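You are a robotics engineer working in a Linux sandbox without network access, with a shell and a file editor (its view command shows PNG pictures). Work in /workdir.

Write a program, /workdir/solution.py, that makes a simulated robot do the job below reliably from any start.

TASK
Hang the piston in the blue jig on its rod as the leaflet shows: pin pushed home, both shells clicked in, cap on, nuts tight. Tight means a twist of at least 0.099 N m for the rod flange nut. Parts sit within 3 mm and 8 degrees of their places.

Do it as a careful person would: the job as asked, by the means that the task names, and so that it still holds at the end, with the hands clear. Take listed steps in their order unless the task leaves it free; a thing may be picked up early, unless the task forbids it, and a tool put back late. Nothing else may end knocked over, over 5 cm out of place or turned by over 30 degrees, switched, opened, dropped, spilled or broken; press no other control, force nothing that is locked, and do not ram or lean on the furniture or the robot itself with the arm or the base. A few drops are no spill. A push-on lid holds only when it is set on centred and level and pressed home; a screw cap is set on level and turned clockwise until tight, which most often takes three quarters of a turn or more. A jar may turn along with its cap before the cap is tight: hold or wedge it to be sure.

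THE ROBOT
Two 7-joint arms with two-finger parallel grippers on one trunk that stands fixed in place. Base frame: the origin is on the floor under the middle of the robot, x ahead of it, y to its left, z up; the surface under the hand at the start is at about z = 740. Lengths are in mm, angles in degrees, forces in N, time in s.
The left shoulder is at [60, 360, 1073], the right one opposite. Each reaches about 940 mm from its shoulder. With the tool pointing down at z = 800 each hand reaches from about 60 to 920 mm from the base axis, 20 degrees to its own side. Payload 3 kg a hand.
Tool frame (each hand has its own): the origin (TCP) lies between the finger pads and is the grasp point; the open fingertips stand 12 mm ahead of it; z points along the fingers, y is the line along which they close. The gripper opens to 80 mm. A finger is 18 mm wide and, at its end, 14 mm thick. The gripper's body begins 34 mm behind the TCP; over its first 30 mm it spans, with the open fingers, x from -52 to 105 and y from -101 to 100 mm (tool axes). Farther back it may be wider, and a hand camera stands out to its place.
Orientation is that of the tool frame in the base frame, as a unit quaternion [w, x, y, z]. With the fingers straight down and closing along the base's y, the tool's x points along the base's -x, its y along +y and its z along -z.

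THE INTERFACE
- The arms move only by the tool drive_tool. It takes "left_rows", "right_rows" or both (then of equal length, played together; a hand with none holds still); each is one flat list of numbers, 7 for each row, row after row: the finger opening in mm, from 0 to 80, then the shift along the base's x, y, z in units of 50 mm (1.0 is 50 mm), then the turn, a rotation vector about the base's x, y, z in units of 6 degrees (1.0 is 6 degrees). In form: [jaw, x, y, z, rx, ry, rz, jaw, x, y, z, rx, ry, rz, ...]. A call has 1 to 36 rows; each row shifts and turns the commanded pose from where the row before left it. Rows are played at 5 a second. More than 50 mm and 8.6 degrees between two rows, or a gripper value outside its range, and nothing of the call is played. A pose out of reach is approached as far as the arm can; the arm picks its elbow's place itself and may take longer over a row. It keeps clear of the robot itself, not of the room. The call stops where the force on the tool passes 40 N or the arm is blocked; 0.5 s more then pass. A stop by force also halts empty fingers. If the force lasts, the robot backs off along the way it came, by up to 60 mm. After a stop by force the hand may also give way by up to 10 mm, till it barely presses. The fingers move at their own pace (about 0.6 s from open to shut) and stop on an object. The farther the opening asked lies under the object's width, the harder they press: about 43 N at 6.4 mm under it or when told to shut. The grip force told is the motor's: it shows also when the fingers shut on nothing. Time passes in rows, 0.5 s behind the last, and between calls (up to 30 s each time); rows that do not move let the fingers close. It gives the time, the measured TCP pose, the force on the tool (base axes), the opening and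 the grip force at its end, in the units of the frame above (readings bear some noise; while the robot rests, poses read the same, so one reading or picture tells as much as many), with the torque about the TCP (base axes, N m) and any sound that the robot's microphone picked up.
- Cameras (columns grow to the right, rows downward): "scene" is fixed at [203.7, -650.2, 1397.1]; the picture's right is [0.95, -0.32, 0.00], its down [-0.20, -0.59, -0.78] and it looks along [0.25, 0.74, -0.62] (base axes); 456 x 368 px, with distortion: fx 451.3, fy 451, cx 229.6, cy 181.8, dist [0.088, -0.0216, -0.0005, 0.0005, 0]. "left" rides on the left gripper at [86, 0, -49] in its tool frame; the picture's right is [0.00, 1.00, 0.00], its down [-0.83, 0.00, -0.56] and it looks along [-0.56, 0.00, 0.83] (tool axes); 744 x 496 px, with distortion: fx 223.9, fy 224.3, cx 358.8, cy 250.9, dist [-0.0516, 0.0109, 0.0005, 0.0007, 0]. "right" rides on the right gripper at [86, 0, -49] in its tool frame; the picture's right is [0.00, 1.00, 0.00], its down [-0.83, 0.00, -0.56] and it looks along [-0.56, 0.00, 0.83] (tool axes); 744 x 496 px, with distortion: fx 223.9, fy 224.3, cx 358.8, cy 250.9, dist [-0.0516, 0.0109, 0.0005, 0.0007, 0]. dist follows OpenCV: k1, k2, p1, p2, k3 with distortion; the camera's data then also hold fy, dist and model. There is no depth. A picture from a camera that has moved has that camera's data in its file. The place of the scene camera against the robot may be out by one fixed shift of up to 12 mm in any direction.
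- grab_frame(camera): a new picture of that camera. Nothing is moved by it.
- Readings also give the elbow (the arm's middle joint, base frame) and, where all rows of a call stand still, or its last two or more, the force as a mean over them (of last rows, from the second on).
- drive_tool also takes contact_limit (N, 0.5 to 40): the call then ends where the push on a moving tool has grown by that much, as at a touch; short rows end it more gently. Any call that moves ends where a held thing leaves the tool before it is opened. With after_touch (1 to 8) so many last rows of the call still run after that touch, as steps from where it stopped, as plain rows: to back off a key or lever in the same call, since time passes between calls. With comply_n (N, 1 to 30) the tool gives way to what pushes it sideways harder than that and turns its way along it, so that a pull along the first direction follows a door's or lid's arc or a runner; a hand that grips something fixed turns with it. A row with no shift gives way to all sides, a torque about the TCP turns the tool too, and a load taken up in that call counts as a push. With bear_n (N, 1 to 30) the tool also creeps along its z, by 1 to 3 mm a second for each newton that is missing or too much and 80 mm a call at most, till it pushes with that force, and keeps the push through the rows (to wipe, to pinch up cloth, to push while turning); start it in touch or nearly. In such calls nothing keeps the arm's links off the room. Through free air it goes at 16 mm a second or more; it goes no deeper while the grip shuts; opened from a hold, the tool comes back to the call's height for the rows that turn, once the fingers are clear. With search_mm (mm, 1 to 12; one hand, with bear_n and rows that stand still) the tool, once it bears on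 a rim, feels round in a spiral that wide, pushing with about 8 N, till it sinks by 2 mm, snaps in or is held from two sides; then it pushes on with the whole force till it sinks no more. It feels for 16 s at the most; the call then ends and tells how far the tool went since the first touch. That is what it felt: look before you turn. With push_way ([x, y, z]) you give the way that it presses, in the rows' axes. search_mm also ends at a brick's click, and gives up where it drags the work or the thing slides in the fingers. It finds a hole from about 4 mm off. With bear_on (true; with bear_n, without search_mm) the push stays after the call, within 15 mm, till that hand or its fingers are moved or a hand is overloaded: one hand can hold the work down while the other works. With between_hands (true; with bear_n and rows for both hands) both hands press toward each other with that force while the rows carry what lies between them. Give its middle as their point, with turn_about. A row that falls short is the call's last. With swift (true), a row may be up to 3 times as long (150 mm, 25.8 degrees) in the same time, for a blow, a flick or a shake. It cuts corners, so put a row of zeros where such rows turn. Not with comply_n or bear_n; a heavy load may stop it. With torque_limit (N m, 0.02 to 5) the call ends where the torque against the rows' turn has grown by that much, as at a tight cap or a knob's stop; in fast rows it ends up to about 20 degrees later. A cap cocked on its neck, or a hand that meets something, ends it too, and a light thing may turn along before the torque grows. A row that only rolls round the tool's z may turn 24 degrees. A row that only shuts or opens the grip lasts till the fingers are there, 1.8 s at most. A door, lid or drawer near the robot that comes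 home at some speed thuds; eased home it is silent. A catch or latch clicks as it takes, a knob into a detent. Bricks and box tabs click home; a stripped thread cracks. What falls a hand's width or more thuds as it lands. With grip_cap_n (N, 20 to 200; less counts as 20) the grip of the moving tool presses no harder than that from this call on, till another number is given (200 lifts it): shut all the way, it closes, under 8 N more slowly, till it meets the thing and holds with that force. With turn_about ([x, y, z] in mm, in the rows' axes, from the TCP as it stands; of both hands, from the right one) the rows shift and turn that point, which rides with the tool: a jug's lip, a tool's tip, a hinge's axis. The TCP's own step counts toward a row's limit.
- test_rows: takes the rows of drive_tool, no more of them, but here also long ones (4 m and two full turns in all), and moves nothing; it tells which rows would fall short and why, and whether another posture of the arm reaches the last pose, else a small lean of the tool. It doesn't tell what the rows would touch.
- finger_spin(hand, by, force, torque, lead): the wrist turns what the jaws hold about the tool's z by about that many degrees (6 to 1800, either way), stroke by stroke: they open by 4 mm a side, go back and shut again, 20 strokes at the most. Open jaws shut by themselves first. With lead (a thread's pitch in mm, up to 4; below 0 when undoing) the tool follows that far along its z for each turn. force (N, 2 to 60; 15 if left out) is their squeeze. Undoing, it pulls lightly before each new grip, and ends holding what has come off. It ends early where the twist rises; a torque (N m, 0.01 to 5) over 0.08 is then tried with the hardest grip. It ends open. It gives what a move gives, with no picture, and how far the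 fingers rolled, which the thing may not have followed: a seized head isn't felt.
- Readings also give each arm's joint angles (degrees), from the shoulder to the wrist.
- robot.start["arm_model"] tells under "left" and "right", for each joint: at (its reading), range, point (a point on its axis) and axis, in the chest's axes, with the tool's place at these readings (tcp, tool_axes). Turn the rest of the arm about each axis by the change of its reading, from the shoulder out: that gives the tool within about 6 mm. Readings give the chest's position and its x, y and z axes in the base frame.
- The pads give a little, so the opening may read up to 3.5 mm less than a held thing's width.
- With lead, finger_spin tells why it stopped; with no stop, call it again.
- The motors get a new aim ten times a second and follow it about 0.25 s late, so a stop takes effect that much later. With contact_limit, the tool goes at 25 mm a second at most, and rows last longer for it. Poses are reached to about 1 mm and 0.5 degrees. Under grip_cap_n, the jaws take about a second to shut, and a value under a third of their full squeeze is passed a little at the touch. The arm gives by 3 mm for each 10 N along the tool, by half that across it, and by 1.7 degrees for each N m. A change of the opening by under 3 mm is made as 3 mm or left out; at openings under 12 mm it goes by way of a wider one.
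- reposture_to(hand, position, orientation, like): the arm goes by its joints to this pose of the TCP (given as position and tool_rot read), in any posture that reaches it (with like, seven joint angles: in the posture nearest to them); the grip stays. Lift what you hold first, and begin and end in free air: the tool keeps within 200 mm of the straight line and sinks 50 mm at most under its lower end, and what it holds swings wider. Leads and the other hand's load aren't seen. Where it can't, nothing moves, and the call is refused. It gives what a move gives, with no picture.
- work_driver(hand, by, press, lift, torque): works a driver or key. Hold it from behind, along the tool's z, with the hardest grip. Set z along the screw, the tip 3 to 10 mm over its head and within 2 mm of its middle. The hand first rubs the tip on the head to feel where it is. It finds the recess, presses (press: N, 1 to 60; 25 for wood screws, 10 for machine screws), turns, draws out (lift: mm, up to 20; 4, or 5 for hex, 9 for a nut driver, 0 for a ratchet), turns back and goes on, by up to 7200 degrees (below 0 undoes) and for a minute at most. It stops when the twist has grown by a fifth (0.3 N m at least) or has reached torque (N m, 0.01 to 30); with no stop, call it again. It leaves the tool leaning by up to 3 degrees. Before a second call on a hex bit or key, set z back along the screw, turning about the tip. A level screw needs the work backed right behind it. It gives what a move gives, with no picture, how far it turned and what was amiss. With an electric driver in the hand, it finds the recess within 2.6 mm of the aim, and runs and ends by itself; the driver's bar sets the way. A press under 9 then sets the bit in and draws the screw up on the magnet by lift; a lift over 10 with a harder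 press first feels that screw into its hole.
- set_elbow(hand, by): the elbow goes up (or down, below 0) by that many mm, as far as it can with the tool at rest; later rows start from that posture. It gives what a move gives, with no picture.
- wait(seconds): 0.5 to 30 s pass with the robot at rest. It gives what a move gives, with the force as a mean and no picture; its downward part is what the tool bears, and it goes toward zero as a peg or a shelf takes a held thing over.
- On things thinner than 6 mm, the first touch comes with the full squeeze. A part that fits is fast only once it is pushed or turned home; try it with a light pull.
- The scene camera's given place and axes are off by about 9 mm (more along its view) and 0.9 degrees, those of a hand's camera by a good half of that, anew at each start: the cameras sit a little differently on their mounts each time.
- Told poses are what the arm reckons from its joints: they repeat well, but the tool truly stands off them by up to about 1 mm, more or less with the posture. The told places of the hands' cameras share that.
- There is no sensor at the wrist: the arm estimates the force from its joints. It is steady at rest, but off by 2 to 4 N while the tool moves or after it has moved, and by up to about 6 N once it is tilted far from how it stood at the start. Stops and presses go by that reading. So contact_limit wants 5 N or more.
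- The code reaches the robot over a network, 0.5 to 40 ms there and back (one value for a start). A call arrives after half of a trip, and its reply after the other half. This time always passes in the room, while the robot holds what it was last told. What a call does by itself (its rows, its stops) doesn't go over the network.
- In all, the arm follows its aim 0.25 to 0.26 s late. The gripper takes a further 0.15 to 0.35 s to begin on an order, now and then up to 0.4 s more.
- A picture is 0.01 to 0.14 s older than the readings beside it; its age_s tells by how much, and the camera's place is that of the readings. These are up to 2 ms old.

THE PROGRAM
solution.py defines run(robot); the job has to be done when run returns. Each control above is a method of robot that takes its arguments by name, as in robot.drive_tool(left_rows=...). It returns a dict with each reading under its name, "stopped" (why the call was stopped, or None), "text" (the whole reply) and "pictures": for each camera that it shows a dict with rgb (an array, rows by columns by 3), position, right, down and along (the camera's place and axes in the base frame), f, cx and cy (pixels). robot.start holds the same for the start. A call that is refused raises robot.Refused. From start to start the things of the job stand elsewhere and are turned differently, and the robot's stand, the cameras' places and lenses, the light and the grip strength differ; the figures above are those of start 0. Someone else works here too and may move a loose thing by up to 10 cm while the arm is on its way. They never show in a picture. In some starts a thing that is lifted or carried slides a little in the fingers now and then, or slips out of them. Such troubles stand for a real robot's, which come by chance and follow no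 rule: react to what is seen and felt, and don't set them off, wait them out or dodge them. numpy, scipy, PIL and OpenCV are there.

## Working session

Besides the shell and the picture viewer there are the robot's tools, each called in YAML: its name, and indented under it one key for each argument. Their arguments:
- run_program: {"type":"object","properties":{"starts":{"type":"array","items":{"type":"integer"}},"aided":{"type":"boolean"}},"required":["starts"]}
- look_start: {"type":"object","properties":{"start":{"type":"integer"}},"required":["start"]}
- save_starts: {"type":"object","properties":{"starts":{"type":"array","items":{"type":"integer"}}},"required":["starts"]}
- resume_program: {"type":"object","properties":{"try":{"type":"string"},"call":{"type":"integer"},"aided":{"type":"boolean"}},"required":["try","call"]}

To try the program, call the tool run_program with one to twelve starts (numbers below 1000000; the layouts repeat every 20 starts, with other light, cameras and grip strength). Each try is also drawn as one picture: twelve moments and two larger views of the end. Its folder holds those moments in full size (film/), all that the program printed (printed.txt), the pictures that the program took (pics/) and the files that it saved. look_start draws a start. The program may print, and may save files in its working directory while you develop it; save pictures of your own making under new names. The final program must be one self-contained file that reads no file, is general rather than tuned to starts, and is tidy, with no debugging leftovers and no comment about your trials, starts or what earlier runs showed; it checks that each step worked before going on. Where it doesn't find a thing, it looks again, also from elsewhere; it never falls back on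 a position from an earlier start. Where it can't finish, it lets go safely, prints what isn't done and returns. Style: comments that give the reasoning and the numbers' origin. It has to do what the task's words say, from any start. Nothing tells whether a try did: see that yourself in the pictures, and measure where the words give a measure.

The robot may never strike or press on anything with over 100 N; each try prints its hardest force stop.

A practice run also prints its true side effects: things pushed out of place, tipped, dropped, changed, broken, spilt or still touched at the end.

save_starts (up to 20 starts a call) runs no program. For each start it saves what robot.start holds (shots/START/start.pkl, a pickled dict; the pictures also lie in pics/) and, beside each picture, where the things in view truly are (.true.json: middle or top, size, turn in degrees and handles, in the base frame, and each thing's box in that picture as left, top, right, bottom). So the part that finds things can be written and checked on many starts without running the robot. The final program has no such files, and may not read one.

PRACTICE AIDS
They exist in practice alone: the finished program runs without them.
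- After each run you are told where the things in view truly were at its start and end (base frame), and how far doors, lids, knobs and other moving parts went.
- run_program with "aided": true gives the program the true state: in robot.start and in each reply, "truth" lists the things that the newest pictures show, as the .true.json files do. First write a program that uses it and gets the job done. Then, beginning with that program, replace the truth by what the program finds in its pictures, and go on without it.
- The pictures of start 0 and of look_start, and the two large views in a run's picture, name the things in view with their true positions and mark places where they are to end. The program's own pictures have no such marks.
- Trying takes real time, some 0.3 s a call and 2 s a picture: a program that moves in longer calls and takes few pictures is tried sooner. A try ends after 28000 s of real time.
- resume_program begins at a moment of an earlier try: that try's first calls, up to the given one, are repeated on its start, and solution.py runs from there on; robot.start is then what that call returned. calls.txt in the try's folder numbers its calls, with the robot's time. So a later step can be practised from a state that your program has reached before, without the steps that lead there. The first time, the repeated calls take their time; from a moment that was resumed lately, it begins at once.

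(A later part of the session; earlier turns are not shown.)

```bash
cd /workdir && ls && ls src dev runs | head -120 && wc -l src/*.py
```

```text
__pycache__
dev
pics
runs
shots
solution.py
src
start0
dev:
ba.py
c0.npy
cal.py
cal0.pkl
cal1.pkl
common.py
crop.py
e1.py
e10.py
e11.py
e12.py
e13.py
e14.py
e15.py
e16.py
e17.py
e2.py
e20.py
e21.py
e22.py
e23.py
e24.py
e25.py
e26.py
e3.py
e4.py
e5.py
e6.py
e7.py
e8.py
e9.py
ed.py
held.pkl
jig.pkl
l.py
l.sh
lay.py
layouts.json
lg.sh
lib0.py
lib1.py
m2.sh
m_brd.py
m_jig.py
m_rod.py
meas.py
mk.sh
mock.py
mos.png
mos.py
o1.py
res.py
show.py
snap.py
src_bak1
src_bak2
src_bak3
src_bak4
src_bak5
src_old
t_ag.py
t_bias.py
t_cal.py
t_cal2.py
t_fall.py
t_find.py
t_fix.py
t_held.py
t_held2.py
t_held3.py
t_hex.py
t_hs.py
t_ik.py
t_kind.py
t_leaf.py
t_loc.py
t_look.py
t_mem.py
t_mos.py
t_nut.py
t_pad.py
t_pad2.py
t_pad3.py
t_pad4.py
t_parts.py
t_pick.py
t_pin.py
t_rank.py
t_rep.py
t_roll.py
t_set.py
t_shell.py
t_side.py
t_sight.py
t_slip.py
t_stock.py
t_stuck.py
t_tries.py
tr.py
v.png
v1.png
v2.png
v3.png
wr.py
wrap.py
x1.py

runs:
002_start0
003_start0
004_start0
005_start0
006_start0
006_start1
006_start11
006_start12
006_start2
006_start3
006_start4
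   261 src/a_geom.py
   114 src/b_models.py
   164 src/c_kin.py
   371 src/d_vision.py
   153 src/e_kinds.py
   203 src/f_scene.py
   122 src/g_arm.py
   574 src/h_hands.py
   420 src/i_job.py
  2382 total
```

```bash
cd /workdir && cat src/f_scene.py
```

```text
# ---------------------------------------------------------------------------------------------
# What is known of the bench
# ---------------------------------------------------------------------------------------------

TOLD_BENCH = 740.0      # the height that the robot's description gives
OVER_ALL = 270.0        # nothing on the bench is taller than the leaflet
DOUBTFUL, SURE = 0.33, 0.45     # scores: true fits seldom lie under the one, false over the other
STANDING = (4, 4, 0.01, 0.01, 0.01, 10)     # how far a fit may move a fixture


class Setback(Exception):
    """Something went wrong in a way from which the step can be tried again."""


class Part:
    def __init__(self, name, kind, copper=None):
        self.name, self.kind, self.solid, self.copper = name, kind, kind.solid, copper
        self.body = None    # where it lies, or how it is held; None while it is lost
        self.last = None    # the point where it was lost
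        self.hunches = []       # what looked most like it at the last search, but not enough so
        self.hemmed_in = []     # points where it could not be gripped
        self.seat = self.route = None   # where it is to go and how, once it is its turn

    @property
    def middle(self):
        return apply(self.body.T, self.solid.middle)

    @property
    def lost_over_seat(self):
        """Then it may have fallen into its place, or part of the way."""
        return (self.body is None and self.last is not None and self.seat is not None and any(
            norm((self.last - apply(body.T, self.solid.middle))[:2]) < 20
            for body in self.seat.landings(self)))

    def lying(self, T, prior):
        level = rz(np.degrees(np.arctan2(T[1, 0], T[0, 0])))
        return Body(self.solid, T, prior, level, self.solid.middle)

    def looks_like(self, body, views, screens):
        """What edges do not tell: the shells' colours, and which way up a nut stands."""
        if self.kind is NUT_KIND and abs(body.T[2, 2]) > 0.9:
            eyes = [view.camera[:3, 3] - body.T[:3, 3] for view in views]
            shares = [six_sidedness(body, view, screens) for view, eye in zip(views, eyes)
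                      if norm(eye) < 260 and angle(eye, (0, 0, 1)) < 25]
            shares = [share for share in shares if share is not None]
            on_head = max(shares) < 0.22 if shares else self.body and self.body.T[2, 2] < -0.9
            return bool(on_head) == (body.T[2, 2] < 0)
        return self.copper is None or self.copper == (warmth(body, views, screens) > 0.16)

    def lose(self, tool=np.eye(4)):
        self.last, self.body = apply(tool, self.middle), None


class Scene:
    """The things that stay where they are (the growing assembly too), and the loose parts."""

    def __init__(self, parts):
        self.floor = TOLD_BENCH + OVER_ALL      # till the jig is found
        self.fixed, self.loose = {}, list(parts)
        self.decoys = []    # what passed for a part from afar, but not from near

    def bodies(self, *without):
        known = [*self.fixed.values(), *(part.body for part in self.loose)]
        return [b for b in known if b and b not in without]

    def room(self, *without):
        return Room(self.floor, [b for b in self.bodies(*without) if not b.held])

    def beside_jig(self, dx, dy, dz=0.0):
        return self.fixed["jig"].T[:3, 3] + (dx, dy, dz)

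    def to_edge(self, points):
        """How far from the bench's edges, which run 245 mm before the jig and 305 to its left."""
        off = points - self.beside_jig(0, 0)
        return np.minimum(245 + off[..., 0], 305 - off[..., 1])

    def risk(self, points):
        """The rough chance of losing a part that falls on this way: it bounces half its height."""
        share = np.maximum(self.to_edge(points), 0) / (points[:, 2] - self.floor)
        return np.exp(-3 * share ** 2).mean() / 2

    def find_jig(self, view):
        """Look for the jig, roughly, in one picture from high up."""
        centre = 600, view.camera[1, 3], TOLD_BENCH
        search = Search(JIG, [view], [view.uncovered([])], centre, (330, 330), 3.0)
        strength, T = search.places(np.eye(4), range(-20, 21, 4), points=150)[0]
        if strength < 0.18:     # other things on the bench reach 0.17 at most
            return False
        self.floor = TOLD_BENCH
        # Till it is seen, the leaflet is taken to stand as near behind the jig as it can.
        self.fixed = {"jig": Body(JIG, T), "piston": Body(PISTON, T @ shift(0, 0, BORE_HEIGHT)),
                      "leaflet": Body(LEAFLET, shift(125, 0, 0) @ pose(T[:3, 3])),
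                      "neighbour": Body(NEIGHBOUR, pose(T[:3, 3]))}
        return True

    def calibrate(self, views):
        """Fit the jig, the piston and the cameras' mounts together.

        The finger pads fix each camera's shift, and the jig seen from all sides its turn.
        """
        mounts = list({id(view.mount): view.mount for view in views}.values())
        pads = Body(pad_solid(views[0].opening), np.eye(4), held=True)
        jig = Body(JIG, self.fixed["jig"].T, (10, 10, 2, 0.01, 0.01, 3))
        fit([jig, pads], views, (6, 4, 3, 2), [self.fixed["piston"]], mounts)
        # The pictures give the height to about 1 mm; a told height that agrees is the better one.
        if abs(jig.T[2, 3] - TOLD_BENCH) < 3:
            jig.T[2, 3] = TOLD_BENCH
        jig = Body(JIG, jig.T, (3, 3, 0.01, 0.01, 0.01, 1))
        piston = Body(PISTON, jig.T @ shift(0, 0, BORE_HEIGHT), (0.5, 0.5, 0.3, 0.01, 0.01, 1.5))
        fit([jig, piston, pads], views, (3, 2, 1.5), mounts=mounts)
        self.floor = jig.T[2, 3]
        self.fixed.update(jig=jig, piston=piston)
        return min(jig.score, piston.score) > DOUBTFUL

    def find_fixtures(self, views):
        """Find the leaflet, the tray and the pin's board, which the hands have to keep off."""
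        for name, solid, centre, half, cell, yaws in (
                ("leaflet", LEAFLET, (180, 0), (150, 200), 4.0, range(-30, 31, 2)),
                ("tray", TRAY, (-20, -100), (260, 440), 3.0, range(0, 180, 4)),
                ("board", BOARD, (-20, -50), (260, 360), 2.5, range(0, 360, 3))):
            screens = self.bodies(self.fixed.get(name))
            masks = [view.uncovered(screens) for view in views]
            search = Search(solid, views, masks, self.beside_jig(*centre), half, cell)
            found = [(strength, fit([Body(solid, T, STANDING)], views, (5, 3, 2), screens))
                     for strength, T in search.places(np.eye(4), yaws, points=150)]
            best = max(found, key=lambda f: f[0] + f[1].score / 2)[1]
            if best.score > DOUBTFUL:
                self.fixed[name] = best

    def take_stock(self, views):
        """Look in pictures of the whole work place for the fixtures, and for each lost part."""
        self.find_fixtures(views)
        for part in self.loose:
            if part.body is None:
                self.locate(part, views, self.beside_jig(-20, -50), (260, 360))

    def expected(self, part):
        """Where the part is likely to be, each pose with a bonus over what a search finds."""
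        guesses = []
        if part.body:
            # In shadow a part may show too few edges for a fit, so a sure one is not given up soon.
            flat, sure = part.body.prior[2] < LEANING[2], part.body.score > SURE
            guesses.append((part.body.again(), (0.04 if flat else -0.06) + 0.08 * sure))
        elif part.lost_over_seat:
            guesses += [(body, 0.04) for body in part.seat.landings(part)]
        if part.kind is PIN_KIND and "board" in self.fixed:
            # The pin mirrors what is round it, so its edges mislead; its rails are more exact.
            board = self.fixed["board"].T
            guesses += [(Body(PIN, board @ shift(x, 0, 0) @ PIN_ON_BOARD, (4, *[0.01] * 5), board),
                         0.15) for x in range(-15, 16, 5)]
        return guesses

    def locate(self, part, views, centre, half):
        """Find the part within half (x, y) of the centre; tell whether it was found."""
        kind, screens = part.kind, self.bodies(part.body) + self.decoys
        masks = [view.uncovered(screens) for view in views]
        centre = np.r_[centre[:2], self.floor]
        radius = norm(part.solid.a - part.solid.middle).max()

        def search(cell, rests, lifts, count):
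            grid = Search(part.solid, views, masks, centre, half, cell, self.fixed.values())
            yaws = np.arange(0, 180, np.degrees(2 * cell / radius))     # two cells at the far end
            # Most parts look much the same when turned by half, so both ways get their chance.
            places = [(strength + bonus / 2, part.lying(T, prior), bonus)
                      for (rest, prior, bonus), way in product(rests, (0, 180))
                      for strength, T in grid.places(rest, yaws + way, 3, lifts)]
            return [place[1:] for place in sorted(places, key=lambda p: -p[0])[:count]]

        def judge(guesses):
            for body, bonus in guesses:
                # Searched guesses could borrow the edges of other things.
                settle(body, views, screens, masks if bonus < 0.04 else None)
                if self.to_edge(body.T[:3, 3]) < -40:
                    continue
                if body.score + bonus / 2 <= DOUBTFUL:
                    part.hunches.append(body)
                elif part.looks_like(body, views, screens):
                    yield body.score + bonus, body

        part.hunches = []
        near = [(body, bonus) for body, bonus in self.expected(part)
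                if (np.abs(apply(body.T, part.solid.middle) - centre)[:2] < half).all()]
        # The first way of lying is the usual one.
        level = [(rest.T, rest.prior, -0.04 * (k > 0)) for k, rest in enumerate(kind.rests)]
        guesses = near + search(kind.cell, level, [0], 8)
        found = list(judge(guesses))
        if max([merit for merit, _ in found], default=0) < SURE:
            # It may lean on something, or lie on the board or the jig's plate.
            leaning = [(T, LEANING, -0.08) for T in [rest.T for rest in kind.rests] + kind.tilts]
            found += judge([(part.lying(body.T, LEANING), -0.08) for body, _ in guesses[:3]]
                           + search(kind.cell + 1, leaning, range(5), 12))
        if found:
            body = max(found, key=lambda f: f[0])[1]
            start = apply(body.home, part.solid.skin)[:, 2].min()
            if body.prior[5] >= FLAT[5]:
                body = refit(body, views, screens, NUDGES, masks)
            # The pictures' heights are good to 1 mm; what the part lies on is known better.
            lowest = apply(body.T, part.solid.skin)[:, 2].min()
            body.T[2, 3] += max(self.floor, start if body.prior[2] < 1 else lowest) - lowest
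            part.body = body
        return bool(found)
```

```bash
cd /workdir && cat src/h_hands.py
```

```text
# ---------------------------------------------------------------------------------------------
# Both arms among the things: getting about, looking, picking up and putting down
# ---------------------------------------------------------------------------------------------

UP = np.array([0, 0, STAND_OFF])
MARGIN = 18.0       # room kept on long moves, whose exact way is the robot's own choice

# The jaws may come at a hemmed-in part askew (degrees) and off centre (mm): as they close, they
# push it straight and into their middle.
SQUARE_ON = [(0, 0)]
ANY_WAY = list(product((0, -15, 15, -30, 30), (0, -14, 14, -28, 28)))

Option = namedtuple("Option", "cost arm index tool opened posture")
# What is still to pay from each way of lying; and, for each arm, from each grip by fitting the
# part or by putting it down. `ready` tells of a pose on the bench whether that is the goal.
Route = namedtuple("Route", "to_go finals after ready")


def with_camera_at(point, yaw, tilt):
    """The tool pose that puts the camera there, looking `tilt` more steeply than 56 degrees."""
    return pose(point) @ rz(yaw) @ ry(tilt) @ DOWN @ shift(-86, 0, 49)


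def raised(T, z):
    return shift(0, 0, max(z - T[2, 3], 0)) @ T


class Hands:
    def __init__(self, robot, scene):
        readings, self.sounds = dict(robot.start), []
        self.arms = [Arm(robot, side, readings, self.sounds) for side in ("left", "right")]
        self.scene = scene
        self.chosen, self.failed = None, []     # options that led to a setback are shunned

    # ----- choosing among tool poses -----

    def postures(self, chain, room, tools):
        """For each pose, a posture with room for the wrist, also as it backs off, and its strain."""
        easiest, reached = chain.reach(tools)
        postures, strain = easiest.copy(), np.full(len(tools), np.inf)
        # Another angle of the last joint swings the wrist round the tool, out of something's way.
        for swing in (0, 25, -25, 50, -50):
            i = np.flatnonzero(np.isfinite(reached) & np.isinf(strain))
            if len(i):
                back = tools[i] @ shift(0, 0, -STAND_OFF)
                q, free = chain.inverse(tools[i], easiest[i] + swing * np.eye(7)[6],
                                        15 * bool(swing), ease=False, joints=6)
                behind, backs = chain.inverse(back, q, 8, ease=False)
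                above, rises = chain.inverse(pose(UP) @ back, behind, 8, ease=False)
                free &= backs & rises & (chain.strain(q)[0] < UTMOST)
                for posture in (q, behind, above):
                    free &= room.for_balls(*chain.balls(posture)) > 10
                cost = (2 * chain.strain(q)[0] + chain.strain(above)[0]) / 3 + abs(swing) / 20
                postures[i], strain[i] = q, np.where(free, cost, np.inf)
        return postures, strain

    def efforts(self, arms, room, tools, shut, opened, way=UP):
        """For each arm, how hard it is to work at each pose (inf: impossible), and the postures.

        The hand needs room there, back along its z, along `way`, and up from the ends of both.
        """
        shut, opened = (np.broadcast_to(x, len(tools)) for x in (shut, opened))
        clear = np.where(hand_height(tools, opened) - room.floor >= TIGHTEST, FAR, 0)
        back = tools @ shift(0, 0, -STAND_OFF)
        tests = [(tools, STAND_OFF), (pose(way / 2) @ tools, 0)] + [
            (shift(0, 0, h) @ end, 0) for end in (pose(way) @ tools, back)
            for h in (0, 30, 60, 100, 150)]
        for poses, swept in tests:
            i = np.flatnonzero(clear >= TIGHTEST)
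            clear[i] = np.minimum(clear[i], room.for_hand(poses[i], shut[i], opened[i], swept))
        result = {}
        for arm in arms:
            cost, postures = np.full(len(tools), np.inf), np.zeros((len(tools), 7))
            # Far over on the other side an arm would meet the parked one.
            i = np.flatnonzero((clear >= TIGHTEST) & (arm.sign * tools[:, 1, 3] > -230))
            if len(i):
                postures[i], strain = self.postures(arm.chain, room, tools[i])
                cost[i] = strain + 5 * np.exp(-clear[i] / 5)
            for failure in self.failed:
                if failure.arm is arm:
                    cost += [3 * (np.max(gap(T, failure.tool)) < 10) for T in tools]
            result[arm] = cost, postures
        return result

    def easiest(self, room, tools, costs, shut, opened, way=UP):
        """The cheapest option, or None. `costs` has each pose's own cost for each arm."""
        shut, opened = (np.broadcast_to(x, len(tools)) for x in (shut, opened))
        costs = {arm: np.broadcast_to(cost, len(tools)) + 0.4 * arm.parked
                 for arm, cost in costs.items()}
        untried, best = np.min(list(costs.values()), 0), None
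        untried[hand_height(tools, opened) - room.floor < TIGHTEST] = np.inf
        while untried.min() + 1 < (best.cost if best else np.inf):
            i = np.flatnonzero(untried < untried.min() + 2)
            untried[i] = np.inf
            for arm, (effort, postures) in self.efforts(costs, room, tools[i], shut[i], opened[i],
                                                        way).items():
                total = effort + costs[arm][i]
                k = total.argmin()
                if total[k] < (best.cost if best else np.inf):
                    best = Option(total[k], arm, i[k], tools[i[k]], opened[i[k]], postures[k])
        return best

    def choose(self, purpose, *arguments):
        self.chosen = self.easiest(*arguments)
        if self.chosen is None:
            raise Setback(f"there is no room to {purpose}")
        return self.chosen

    # ----- getting about -----

    def rings(self, start, end):
        """Ways round the jig between two points, each by three more."""
        centre, line = self.scene.beside_jig(0, 0), np.linspace(start, end, 11)
        out, back = unit((line[[2, 8]] - centre) * (1, 1, 0))
        return [np.c_[(centre + radius * np.array([out, side * unit(out + back), back]))[:, :2],
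                      line[::5, 2]] for radius in (120, 160, 200, 240) for side in (1, -1)]

    def hop(self, arm, goal, posture):
        """Go straight if the goal is near, else up, across by the joints, and down again."""
        room, start, chain = self.scene.room(), arm.aim, arm.chain
        levels = np.arange(min(start[2, 3], goal[2, 3]), 1220, 25)
        ups, overs = (np.array([raised(T, z) for z in levels]) for T in (start, goal))
        q_ups, up = chain.inverse(ups, np.tile(arm.joints, (len(levels), 1)), 25, ease=False)
        q_overs, over = chain.inverse(overs, np.tile(posture, (len(levels), 1)), 25, ease=False)
        ends = arm.clearance(room, np.array([start, goal]))
        wrist = room.for_balls(*chain.balls(np.linspace(arm.joints, q_overs[0], 6)))
        if (np.abs(q_overs[0] - arm.joints).max() < 35 and wrist.min() > min(8, wrist[0] - 1)
                and arm.clearance(room, between(start, goal)) > min(8, ends - 1)):
            arm.glide(goal)
            return True

        def hazard(way):
            k, vias = way
            corners = np.vstack([ups[k, :3, 3], *vias, overs[k, :3, 3]])
            points = np.vstack(np.linspace(corners[:-1], corners[1:], 5))
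            return self.scene.risk(points) + (norm(np.diff(corners, axis=0)).sum()
                                              + 50 * k + 50 * len(vias)) / 15000

        ways = [(k, []) for k in np.flatnonzero(up & over)]
        if arm.part:    # is kept low where the bench ends, and rather taken round the jig than over
            ways = sorted(ways + [(k, ring) for k, _ in ways[:8]
                                  for ring in self.rings(ups[k, :3, 3], overs[k, :3, 3])], key=hazard)
        for k, vias in ways:
            knots = np.linspace(q_ups[k], q_overs[k], len(vias))
            if len(vias):
                tools = chain.forward(knots)[0]
                tools[:, :3, 3] = vias
                if arm.clearance(room, np.array([ups[k], *tools, overs[k]])) < MARGIN:
                    continue
                knots, there = chain.inverse(tools, knots, 25, ease=False)
                if not there.all():
                    continue
            knots = [q_ups[k], *knots, q_overs[k]]
            stops = np.array(knots[:1] + [q for a, b in zip(knots, knots[1:])
                                          for q in chain.course(a, b)[1:]])
            q = np.vstack([spaced(a, b, 4) for a, b in zip(stops, stops[1:])])
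            if (room.for_balls(*chain.balls(q)).min() > 10
                    and arm.clearance(room, chain.forward(q)[0]) > MARGIN):
                if ups[k][2, 3] > start[2, 3]:
                    arm.glide(ups[k])
                    if np.abs(arm.joints - q_ups[k]).max() > 15:    # it picked another elbow
                        return self.hop(arm, goal, posture)
                tools = [*chain.forward(stops)[0][1:-1], overs[k]]
                if not all(arm.swing(tool, q) for tool, q in zip(tools, stops[1:])):
                    # With its elbow swung far out the robot finds few ways by the joints.
                    arm.call("set_elbow", hand=arm.side, by=100)
                    return False
                if overs[k][2, 3] > goal[2, 3]:
                    arm.glide(goal)
                return True
        return False

    def travel(self, arm, goal, posture=None):
        """Bring the arm to a free pose; the other one makes way."""
        for other in self.arms:
            if other is not arm:
                self.park(other)
        self.move(arm, goal, posture)
        arm.parked = False

    def doorstep(self, arm, T, posture):
        """A pose and posture beside T from which the arm can rise over everything, or None."""
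        room, chain = self.scene.room(), arm.chain
        steps = np.array([shift(x, y, z) @ T for r in (70, 140) for z in (0, 40)
                          for x, y in circle(r, n=8)])
        tops = np.array([raised(step, room.floor + OVER_ALL) for step in steps])
        q, there = chain.inverse(steps, np.tile(posture, (len(steps), 1)), 25, ease=False)
        q_tops, rises = chain.inverse(tops, q, 25, ease=False)
        least = min(8, arm.clearance(room, T[None]) - 1)
        for k in np.argsort(chain.strain(q)[0] + chain.strain(q_tops)[0]):
            tools = np.vstack([between(T, steps[k]), between(steps[k], tops[k], 25)])
            if (there[k] and rises[k] and arm.clearance(room, tools) > least
                    and room.for_balls(*chain.balls(np.linspace(posture, q[k], 6))).min() > 8):
                return steps[k], q[k]
        return None

    def move(self, arm, goal, posture=None):
        """Hop there; else by way of a pose in the open, with a step aside at either end."""
        arm.parked = False
        if posture is None:
            posture = arm.chain.reach(goal[None])[0][0]
        if self.hop(arm, goal, posture):
            return
        neutral = shift(420, arm.sign * 200, 1080) @ DOWN
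        in_the_open = neutral, arm.chain.reach(neutral[None])[0][0]
        if not self.hop(arm, *in_the_open) and (out := self.doorstep(arm, arm.aim, arm.joints)):
            arm.glide(out[0])
            self.hop(arm, *in_the_open)
        if not self.hop(arm, goal, posture):
            door = self.doorstep(arm, goal, posture)
            if not (door and self.hop(arm, *door)):
                raise Setback(f"there is no clear way for the {arm.side} arm")
            arm.glide(goal)

    def spread(self, arm, opening):
        """Set the jaws of an empty hand; from higher up, if they would meet something here."""
        room, (shut, opened) = self.scene.room(), sorted((arm.width, opening))
        for _ in range(3):
            tool = arm.aim[None]
            if room.for_hand(tool, shut, opened)[0] < min(arm.clearance(room, tool) - 0.5, 8):
                arm.glide(pose(UP / 2) @ arm.aim)
        arm.set_jaw(opening)

    def park(self, arm):
        if not arm.parked:
            self.move(arm, shift(300, arm.sign * 660, 990) @ DOWN)
            arm.parked = True

    # ----- looking -----

    def inspect(self, arm, near, posture, point):
        """Come to the pose by way of two that see the point from beside and from straight above.

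        Returns the pictures from these poses, as far as there is room for them.
        """
        room, stops = self.scene.room(), []
        camera = near @ inv(arm.tool_in_camera)
        sides = [pose(point) @ rz(a) @ pose(-point) for a in (40, -40, 25, -25)]
        overs = [pose((point - camera[:3, 3]) * (share, share, 0)) for share in (1, 0.7)]
        slanted = angle(camera[:3, 3] - point, UP) > 25 and angle(camera[:3, 2], -UP) < 42
        for moves in [sides] + [overs] * (slanted and not arm.part):
            tools = np.array([shift(0, 0, h) @ move @ near for h in (10, 35, 70) for move in moves])
            q, there = arm.chain.inverse(tools, np.tile(posture, (len(tools), 1)), 25, ease=False)
            there &= room.for_balls(*arm.chain.balls(q)) > 10
            # With joints near their ends, or an elbow nearly straight, the arm would fall short.
            there &= (arm.chain.strain(q)[0] < UTMOST) & (q[:, 3] > 40)
            stops += islice((stop for stop in zip(tools[there], q[there]) if arm.clearance(
                room, between(pose(4 * UP) @ stop[0], stop[0], 25)) > 10), 1)
        views = []
        for stop in (*stops, (near, posture)):
            self.travel(arm, *stop)
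            views.append(arm.look())
        return views

    def survey(self):
        """Pictures of the whole work place, five with each hand, from over the tallest things."""
        views = []
        for arm, dy in zip(self.arms, (0, -60)):    # more of the parts lie to the right
            self.spread(arm, 80)
            for x, y, z, yaw, tilt in ((-110, 50, 280, 0, 20), (-110, 200, 280, 0, 20),
                                       (20, 210, 280, -60, 20), (20, 70, 290, -110, 25),
                                       (-20, 110, 280, -30, 0)):
                point = self.scene.beside_jig(x, arm.sign * y + dy, z)
                point[0] = min(point[0], 690)       # farther out the arm cannot rise from there
                self.travel(arm, with_camera_at(point, arm.sign * yaw, tilt))
                views.append(arm.look())
        return views

    def look_around(self, point):
        """Pictures of a place from three sides, as near as there is room for."""
        views = []
        for heading in (0, 75, -75):
            tools, costs = [], []
            # A far place can only be seen from a hand that leans out, and so at a slant.
            for off, tilt, distance in product((0, -25, 25), (25, 5, -8, -25), (190, 250, 320)):
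                aimed = with_camera_at(point, heading + off, tilt)
                along = aimed[:3, :3] @ (-0.56, 0, 0.83)
                tools.append(pose(-distance * along) @ aimed)
                costs.append(distance / 60 + abs(off) / 30 + max(-tilt, 0) / 8)
< truncated lines 282-293 >
... so the likeliest places are seen from near.
        """
        def look(point, half):
            if part.body is None and (views := self.look_around(point)):
                self.scene.locate(part, views, point, (half, half))

        if part.lost_over_seat:
            look(np.r_[part.last[:2], part.seat.at(0)[2, 3]], 150)
        if part.last is not None:
            look(np.r_[part.last[:2], self.scene.floor + 10], 150)
        if part.body is None:
            self.scene.take_stock(self.survey())
            points = []
            for body in sorted(part.hunches, key=lambda body: -body.score):
                point = apply(body.T, part.solid.middle)
                if len(points) < 3 and all(norm(point - other) > 50 for other in points):
                    points.append(point)
                    look(point, 60)
        if part.lost_over_seat and part.seat.hides:
            part.body = part.seat.landings(part)[0]
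        if part.body is None:
            self.scene.decoys.clear()
            raise Setback(f"the {part.name} was not found")

    def confirm(self, part, views):
        """Find the part again in near pictures; someone may have moved it by up to 100 mm."""
        body, middle = part.body, part.middle
        if not any(self.scene.locate(part, views, middle, (half, half)) for half in (25, 130)):
            self.scene.decoys.append(body)
            part.lose()
            raise Setback(f"the {part.name} is no longer where it was seen")

    def check_grip(self, arm, views):
        """Fit the held part anew, and tell whether it is seen to hang in a way that the pads allow.

        Only a clearly better fit shows that it slid between them.
        """
        body, screens = arm.part.body, self.scene.bodies(arm.part.body)
        loose = Body(body.solid, body.T, SLID, pivot=body.pivot, held=True)
        slides = [(x, 0, z, 0, 0, 0) for r in (3.5, 7) for x, z in arc(r, 0, 135, 4)]
        slid = refit(loose, views, screens, [*slides, (0, 0, 0, 0, 10, 0), (0, 0, 0, 0, 20, 0)])
        stayed = refit(body, views, screens)
        if slid.score > max(stayed.score + (0.15 if slid.score > SURE else 0.25), DOUBTFUL):
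            arm.part.body = slid
        elif stayed.score > DOUBTFUL:
            arm.part.body = stayed
        return max(slid.score, stayed.score) > 0.8 * DOUBTFUL     # the fingers hide much of it

    # ----- picking up and putting down -----

    def best_grip(self, part, T, route, ways=SQUARE_ON, stay=None, room=None):
        """The cheapest way to take the part from the pose T; better still near the pose `stay`."""
        kind, room = part.kind, room or self.scene.room(part.body)
        itself = Room(-np.inf, [Body(part.solid, T)])
        skin = apply(T, part.solid.skin[::3])
        onward = {arm: np.minimum(route.finals[arm], route.after) for arm in self.arms}
        usable = np.isfinite(np.min(list(onward.values()), 0)) & kind.off_bench(
            shift(0, 0, -room.floor) @ T, kind.slack)
        choices = []
        for k, (askew, off) in product(np.flatnonzero(usable), ways):
            square = T @ kind.grips[k]
            tool = pose(square[:3, 3], rz(askew) @ square) @ shift(0, off, 0)
            opened = kind.width[k] + kind.slack[k] + 2 * abs(off) + abs(askew) / 3
            extra = 0
            if askew or off:
                pushed = apply(tool @ inv(square), skin)
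                # A shell's thin end would be pushed aside, or stay askew between the pads.
                if (kind is SHELL_KIND and kind.final[k] or opened > 80
                        or itself.for_hand(tool[None], opened, opened, STAND_OFF)[0] < 3
                        or room.tree.query(pushed, distance_upper_bound=3)[0].min() < 3):
                    continue
                extra = 3 + (abs(askew) + abs(off)) / 8
            choices.append((k, tool, opened, MOVE + kind.cost[k] + extra))
        if not choices:
            return None
        index, tools, opened, cost = map(np.array, zip(*choices))
        costs = {arm: cost + onward[arm][index] for arm in self.arms}
        if stay:
            costs[stay.arm] -= [1.5 * (np.max(gap(tool, stay.tool)) < 14) for tool in tools]
        option = self.easiest(room, tools, costs, kind.width[index], opened)
        return option and option._replace(index=index[option.index])

    def approach(self, part, route):
        """Stand off the part, ready to grip it, if there is room; near pictures may change that."""
        if self.best_grip(part, part.body.T, route, ANY_WAY) is None:
            self.confirm(part, self.look_around(part.middle))
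        before = None
        for _ in range(4):
            option = self.chosen = self.best_grip(part, part.body.T, route, ANY_WAY, before)
            if option is None:
                return None
            self.spread(option.arm, option.opened)
            if before and before.arm is option.arm and np.max(gap(option.tool, before.tool)) < 15:
                return option
            before, stand_off = option, option.tool @ shift(0, 0, -STAND_OFF)
            self.confirm(part, self.inspect(option.arm, stand_off, option.posture, part.middle))
        raise Setback(f"the pictures of the {part.name} disagree")

    def drag(self, part, route):
        """Draw a part that cannot be gripped along the bench, under one open fingertip."""
        T, room = part.body.T, self.scene.room(part.body)
        skin = apply(T, part.solid.skin)
        # The finger has to bear over what the part stands on, or that would only rock.
        plan = (skin @ part.body.frame)[:, :2]
        foot = plan[skin[:, 2] < skin[:, 2].min() + 1]
        top = skin[((plan > foot.min(0) - 2) & (plan < foot.max(0) + 2)).all(1)]
        top, points = top[top[:, 2] > top[:, 2].max() - 1], []
        while len(top):
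            patch = norm(top - top[0]) < 16
            points.append(top[patch].mean(0))
            top = top[~patch]
        # A leaning finger bears with the lower edge of its tip, whose middle is 47 mm off the TCP.
        tools = np.array([pose(point) @ rz(yaw) @ ry(180 + lean)
                          @ shift(7 * np.sign(lean), side, -12.2 - 0.03 * abs(lean))
                          for point in points for yaw in range(0, 360, 20)
                          for lean in (0, -18, 18, 35) for side in (-47, 47)])
        costs = np.repeat(norm(np.array(points) - part.middle) / 20, len(tools) // len(points))
        least = min(room.tree.query(skin)[0].min(), 3) - 0.5

        def hardship(way):
            then, end = self.best_grip(part, pose(way) @ T, route), part.middle + way
            if then:
                return then.cost + norm(way) / 30
            return 300 + 200 * sum(norm(end - p) < 40 for p in part.hemmed_in) - room.tree.query(
                end + UP)[0]

        ways = [way for length in (60, 110) for way in np.c_[circle(length, n=16), np.zeros(16)]
                if self.scene.to_edge(part.middle + way) > 42
                and room.tree.query(skin + spaced(0 * way, way, 6)[:, None])[0].min() > least]
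        for way in sorted(ways, key=hardship):
            option = self.easiest(room, tools, dict.fromkeys(self.arms, costs), 80, 80, way)
            if option:
                break
        else:
            raise Setback(f"there is no room to take the {part.name}")
        self.chosen, arm, before = option, option.arm, part.middle
        part.hemmed_in.append(before)
        self.spread(arm, 80)
        stand_off = option.tool @ shift(0, 0, -STAND_OFF)
        self.confirm(part, self.inspect(arm, stand_off, option.posture, before))
        if norm(part.middle - before) < 6:
            goal = pose(part.middle - before) @ option.tool
            arm.way_out = stand_off
            # The arm gives by 3 mm for 10 N, so it is sent well under the part's top.
            if arm.creep(shift(0, 0, 3) @ goal) or arm.creep(shift(0, 0, -9) @ goal, step=1):
                part.lose(pose(way))
                arm.way_out = pose(way + UP) @ goal
                arm.line(pose(way) @ arm.aim, 5, bear_n=5, push_way=[0, 0, -1])
            arm.withdraw()

    def pick(self, part, option):
        arm, width = option.arm, part.kind.width[option.index]
        arm.way_out = option.tool @ shift(0, 0, -STAND_OFF)
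        arm.glide(arm.way_out)
        arm.creep(option.tool)
        part.body.score = 0.0       # should this grip fail, the part has to be found afresh
        if gap(arm.tool, option.tool)[0] > 3:
            raise Setback(f"the fingers met something on their way to the {part.name}")
        arm.set_jaw(0)
        # The pads give, so the opening may read up to 3.5 mm less than the part's width.
        if not max(width - 4, 0.4) < arm.width < width + 2.5:
            arm.set_jaw(option.opened)
            raise Setback(f"the fingers missed the {part.name}")
        # The closing pads have centred and squared the part; the rest of the miss stays.
        grip = part.kind.grips[option.index]
        miss = inv(arm.tool) @ part.body.T @ grip
        held = shift(miss[0, 3], 0, miss[2, 3]) @ ry(turn_of(miss)[1]) @ inv(grip)
        # How high and how level it lay is known better than where it lay along the pads.
        level = ry(np.degrees(np.arctan2(arm.tool[2, 0], arm.tool[2, 2])))
        prior = HELD if part.body.prior[2] < 1 else SLID
        part.body = Body(part.solid, held, prior, level, grip[:3, 3], held=True)
        arm.part, arm.grip, arm.held_width = part, grip, arm.width
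        arm.way_out = pose(UP) @ arm.aim
        arm.withdraw()

    def spots(self, part, near):
        """Free places on the bench, the roomy and near ones first."""
        grid = np.array([self.scene.beside_jig(x, y) for x in range(-170, 111, 20)
                         for y in range(-290, 216, 20)])
        points = self.scene.room().points
        free = cKDTree(points[:, :2]).query(grid[:, :2])[0]
        free -= norm(part.solid.a - part.solid.middle).max()
        cost = norm((grid - near)[:, :2]) / 150 + 4 * np.exp(-free / 35)
        cost[free < 15] = np.inf
        while np.isfinite(cost.min()):
            spot = grid[cost.argmin()]
            cost[norm(grid - spot) < 55] = np.inf
            yield spot

    def peril(self, arm, room, goal, posture):
        """About the risk of carrying the held part there, as low as the turning hand allows."""
        tools = arm.chain.forward(np.linspace(arm.joints, posture, 9))[0]
        tools[:, :3, 3] = np.linspace(arm.aim[:3, 3], goal[:3, 3], 9)
        for _ in range(5):
            if arm.clearance(room, tools) > MARGIN:
                break
            tools[:, 2, 3] += 40
        return self.scene.risk(tools[:, :3, 3])

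    def plan_drop(self, arm, route):
        """Where and how to let the held part go, so that it can be taken well from there."""
        part, room, best = arm.part, self.scene.room(), None
        opened = arm.width + LET_GO
        ways = [(route.to_go[k] + cost, T @ twin, rest, height)
                for k, rest in enumerate(part.kind.rests) for T, height, cost in rest.drops
                for twin in part.kind.twins]
        over_bench = hand_height(np.array([way[1] for way in ways]) @ inv(part.body.T), opened)
        # A part that has slid in the fingers may have to be let go a little over the bench.
        lifts = np.maximum(TIGHTEST + 0.1 - over_bench, 0)
        costs = np.array([way[0] for way in ways]) + 4 * np.maximum(lifts - 2, 0)
        for way in np.argsort(costs)[:4]:
            _, T, rest, height = ways[way]
            for count, spot in enumerate(islice(self.spots(part, arm.tool[:3, 3]), 10)):
                if best and best[0] < costs[way] + 4 + 0.7 * count:
                    break
                places = np.array([pose(spot) @ rz(yaw) for yaw in range(0, 360, 20)])
                poses = places @ shift(0, 0, lifts[way]) @ T
                tools = poses @ inv(part.body.T)
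                effort, postures = self.efforts([arm], room, tools, arm.width, opened)[arm]
                for k in np.flatnonzero(np.isfinite(effort)):
                    effort[k] += 25 * self.peril(arm, room, pose(UP) @ tools[k], postures[k])
                for k in np.argsort(effort)[:min(5, np.isfinite(effort).sum())]:
                    lies = places[k] @ rest.T
                    then = None if route.ready(lies) else self.best_grip(part, lies, route)
                    total = effort[k] + 0.3 * count + costs[way] - ways[way][0] + (
                        0 if route.ready(lies) else then.cost if then else 100)
                    if not best or total < best[0]:
                        option = Option(total, arm, k, tools[k], opened, postures[k])
                        best = total, option, poses[k], part.lying(lies, rest.prior), height
        if not best:
            raise Setback(f"there is no room to put the {part.name} down")
        return best[1:]

    def put_down(self, arm):
        part = arm.part
        self.chosen, drop, lying, height = self.plan_drop(arm, part.route)
        self.travel(arm, pose(UP) @ self.chosen.tool, self.chosen.posture)
        self.check_grip(arm, [arm.look()])
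        goal = drop @ inv(part.body.T)
        arm.way_out = pose(UP) @ goal
        arm.glide(pose(UP * 0.6) @ goal)
        # A part that is to stand on the bench is taken 4 mm on, slowly, till it is felt to.
        if not arm.creep(shift(0, 0, 0 if height else 4) @ goal) and not height:
            arm.creep(shift(0, 0, -4) @ goal, step=1)
        self.let_go(arm, lying)

    def let_go(self, arm, body):
        arm.part.body, arm.part = body, None
        arm.set_jaw(arm.width + LET_GO)
        arm.way_out = arm.aim @ shift(0, 0, -STAND_OFF)
        arm.withdraw()

    def fetch(self, part, route, done):
        """Shift and turn the part till `done` says so, or an arm holds it by a grip to fit it."""
        part.route = route
        for _ in range(8):
            self.find(part)
            if done():
                return None
            option = self.approach(part, route)
            if done():
                return None
            if option is None:
                self.drag(part, route)
                continue
            self.pick(part, option)
            if route.finals[option.arm][option.index] < route.after[option.index]:
                return option.arm
            self.put_down(option.arm)
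        raise Setback(f"the {part.name} would not lie as it should")

    def lay_out(self, part, to_go, after, ready):
        """Shift and turn the part till `ready` holds of its pose on the bench."""
        never = dict.fromkeys(self.arms, np.full(len(after), np.inf))
        self.fetch(part, Route(to_go, never, after, ready), lambda: ready(part.body.T))

    def recover(self):
        """Get the hands free and empty, should a setback have left them otherwise."""
        for arm in self.arms:
            arm.withdraw()
            if arm.part:
                self.put_down(arm)
```

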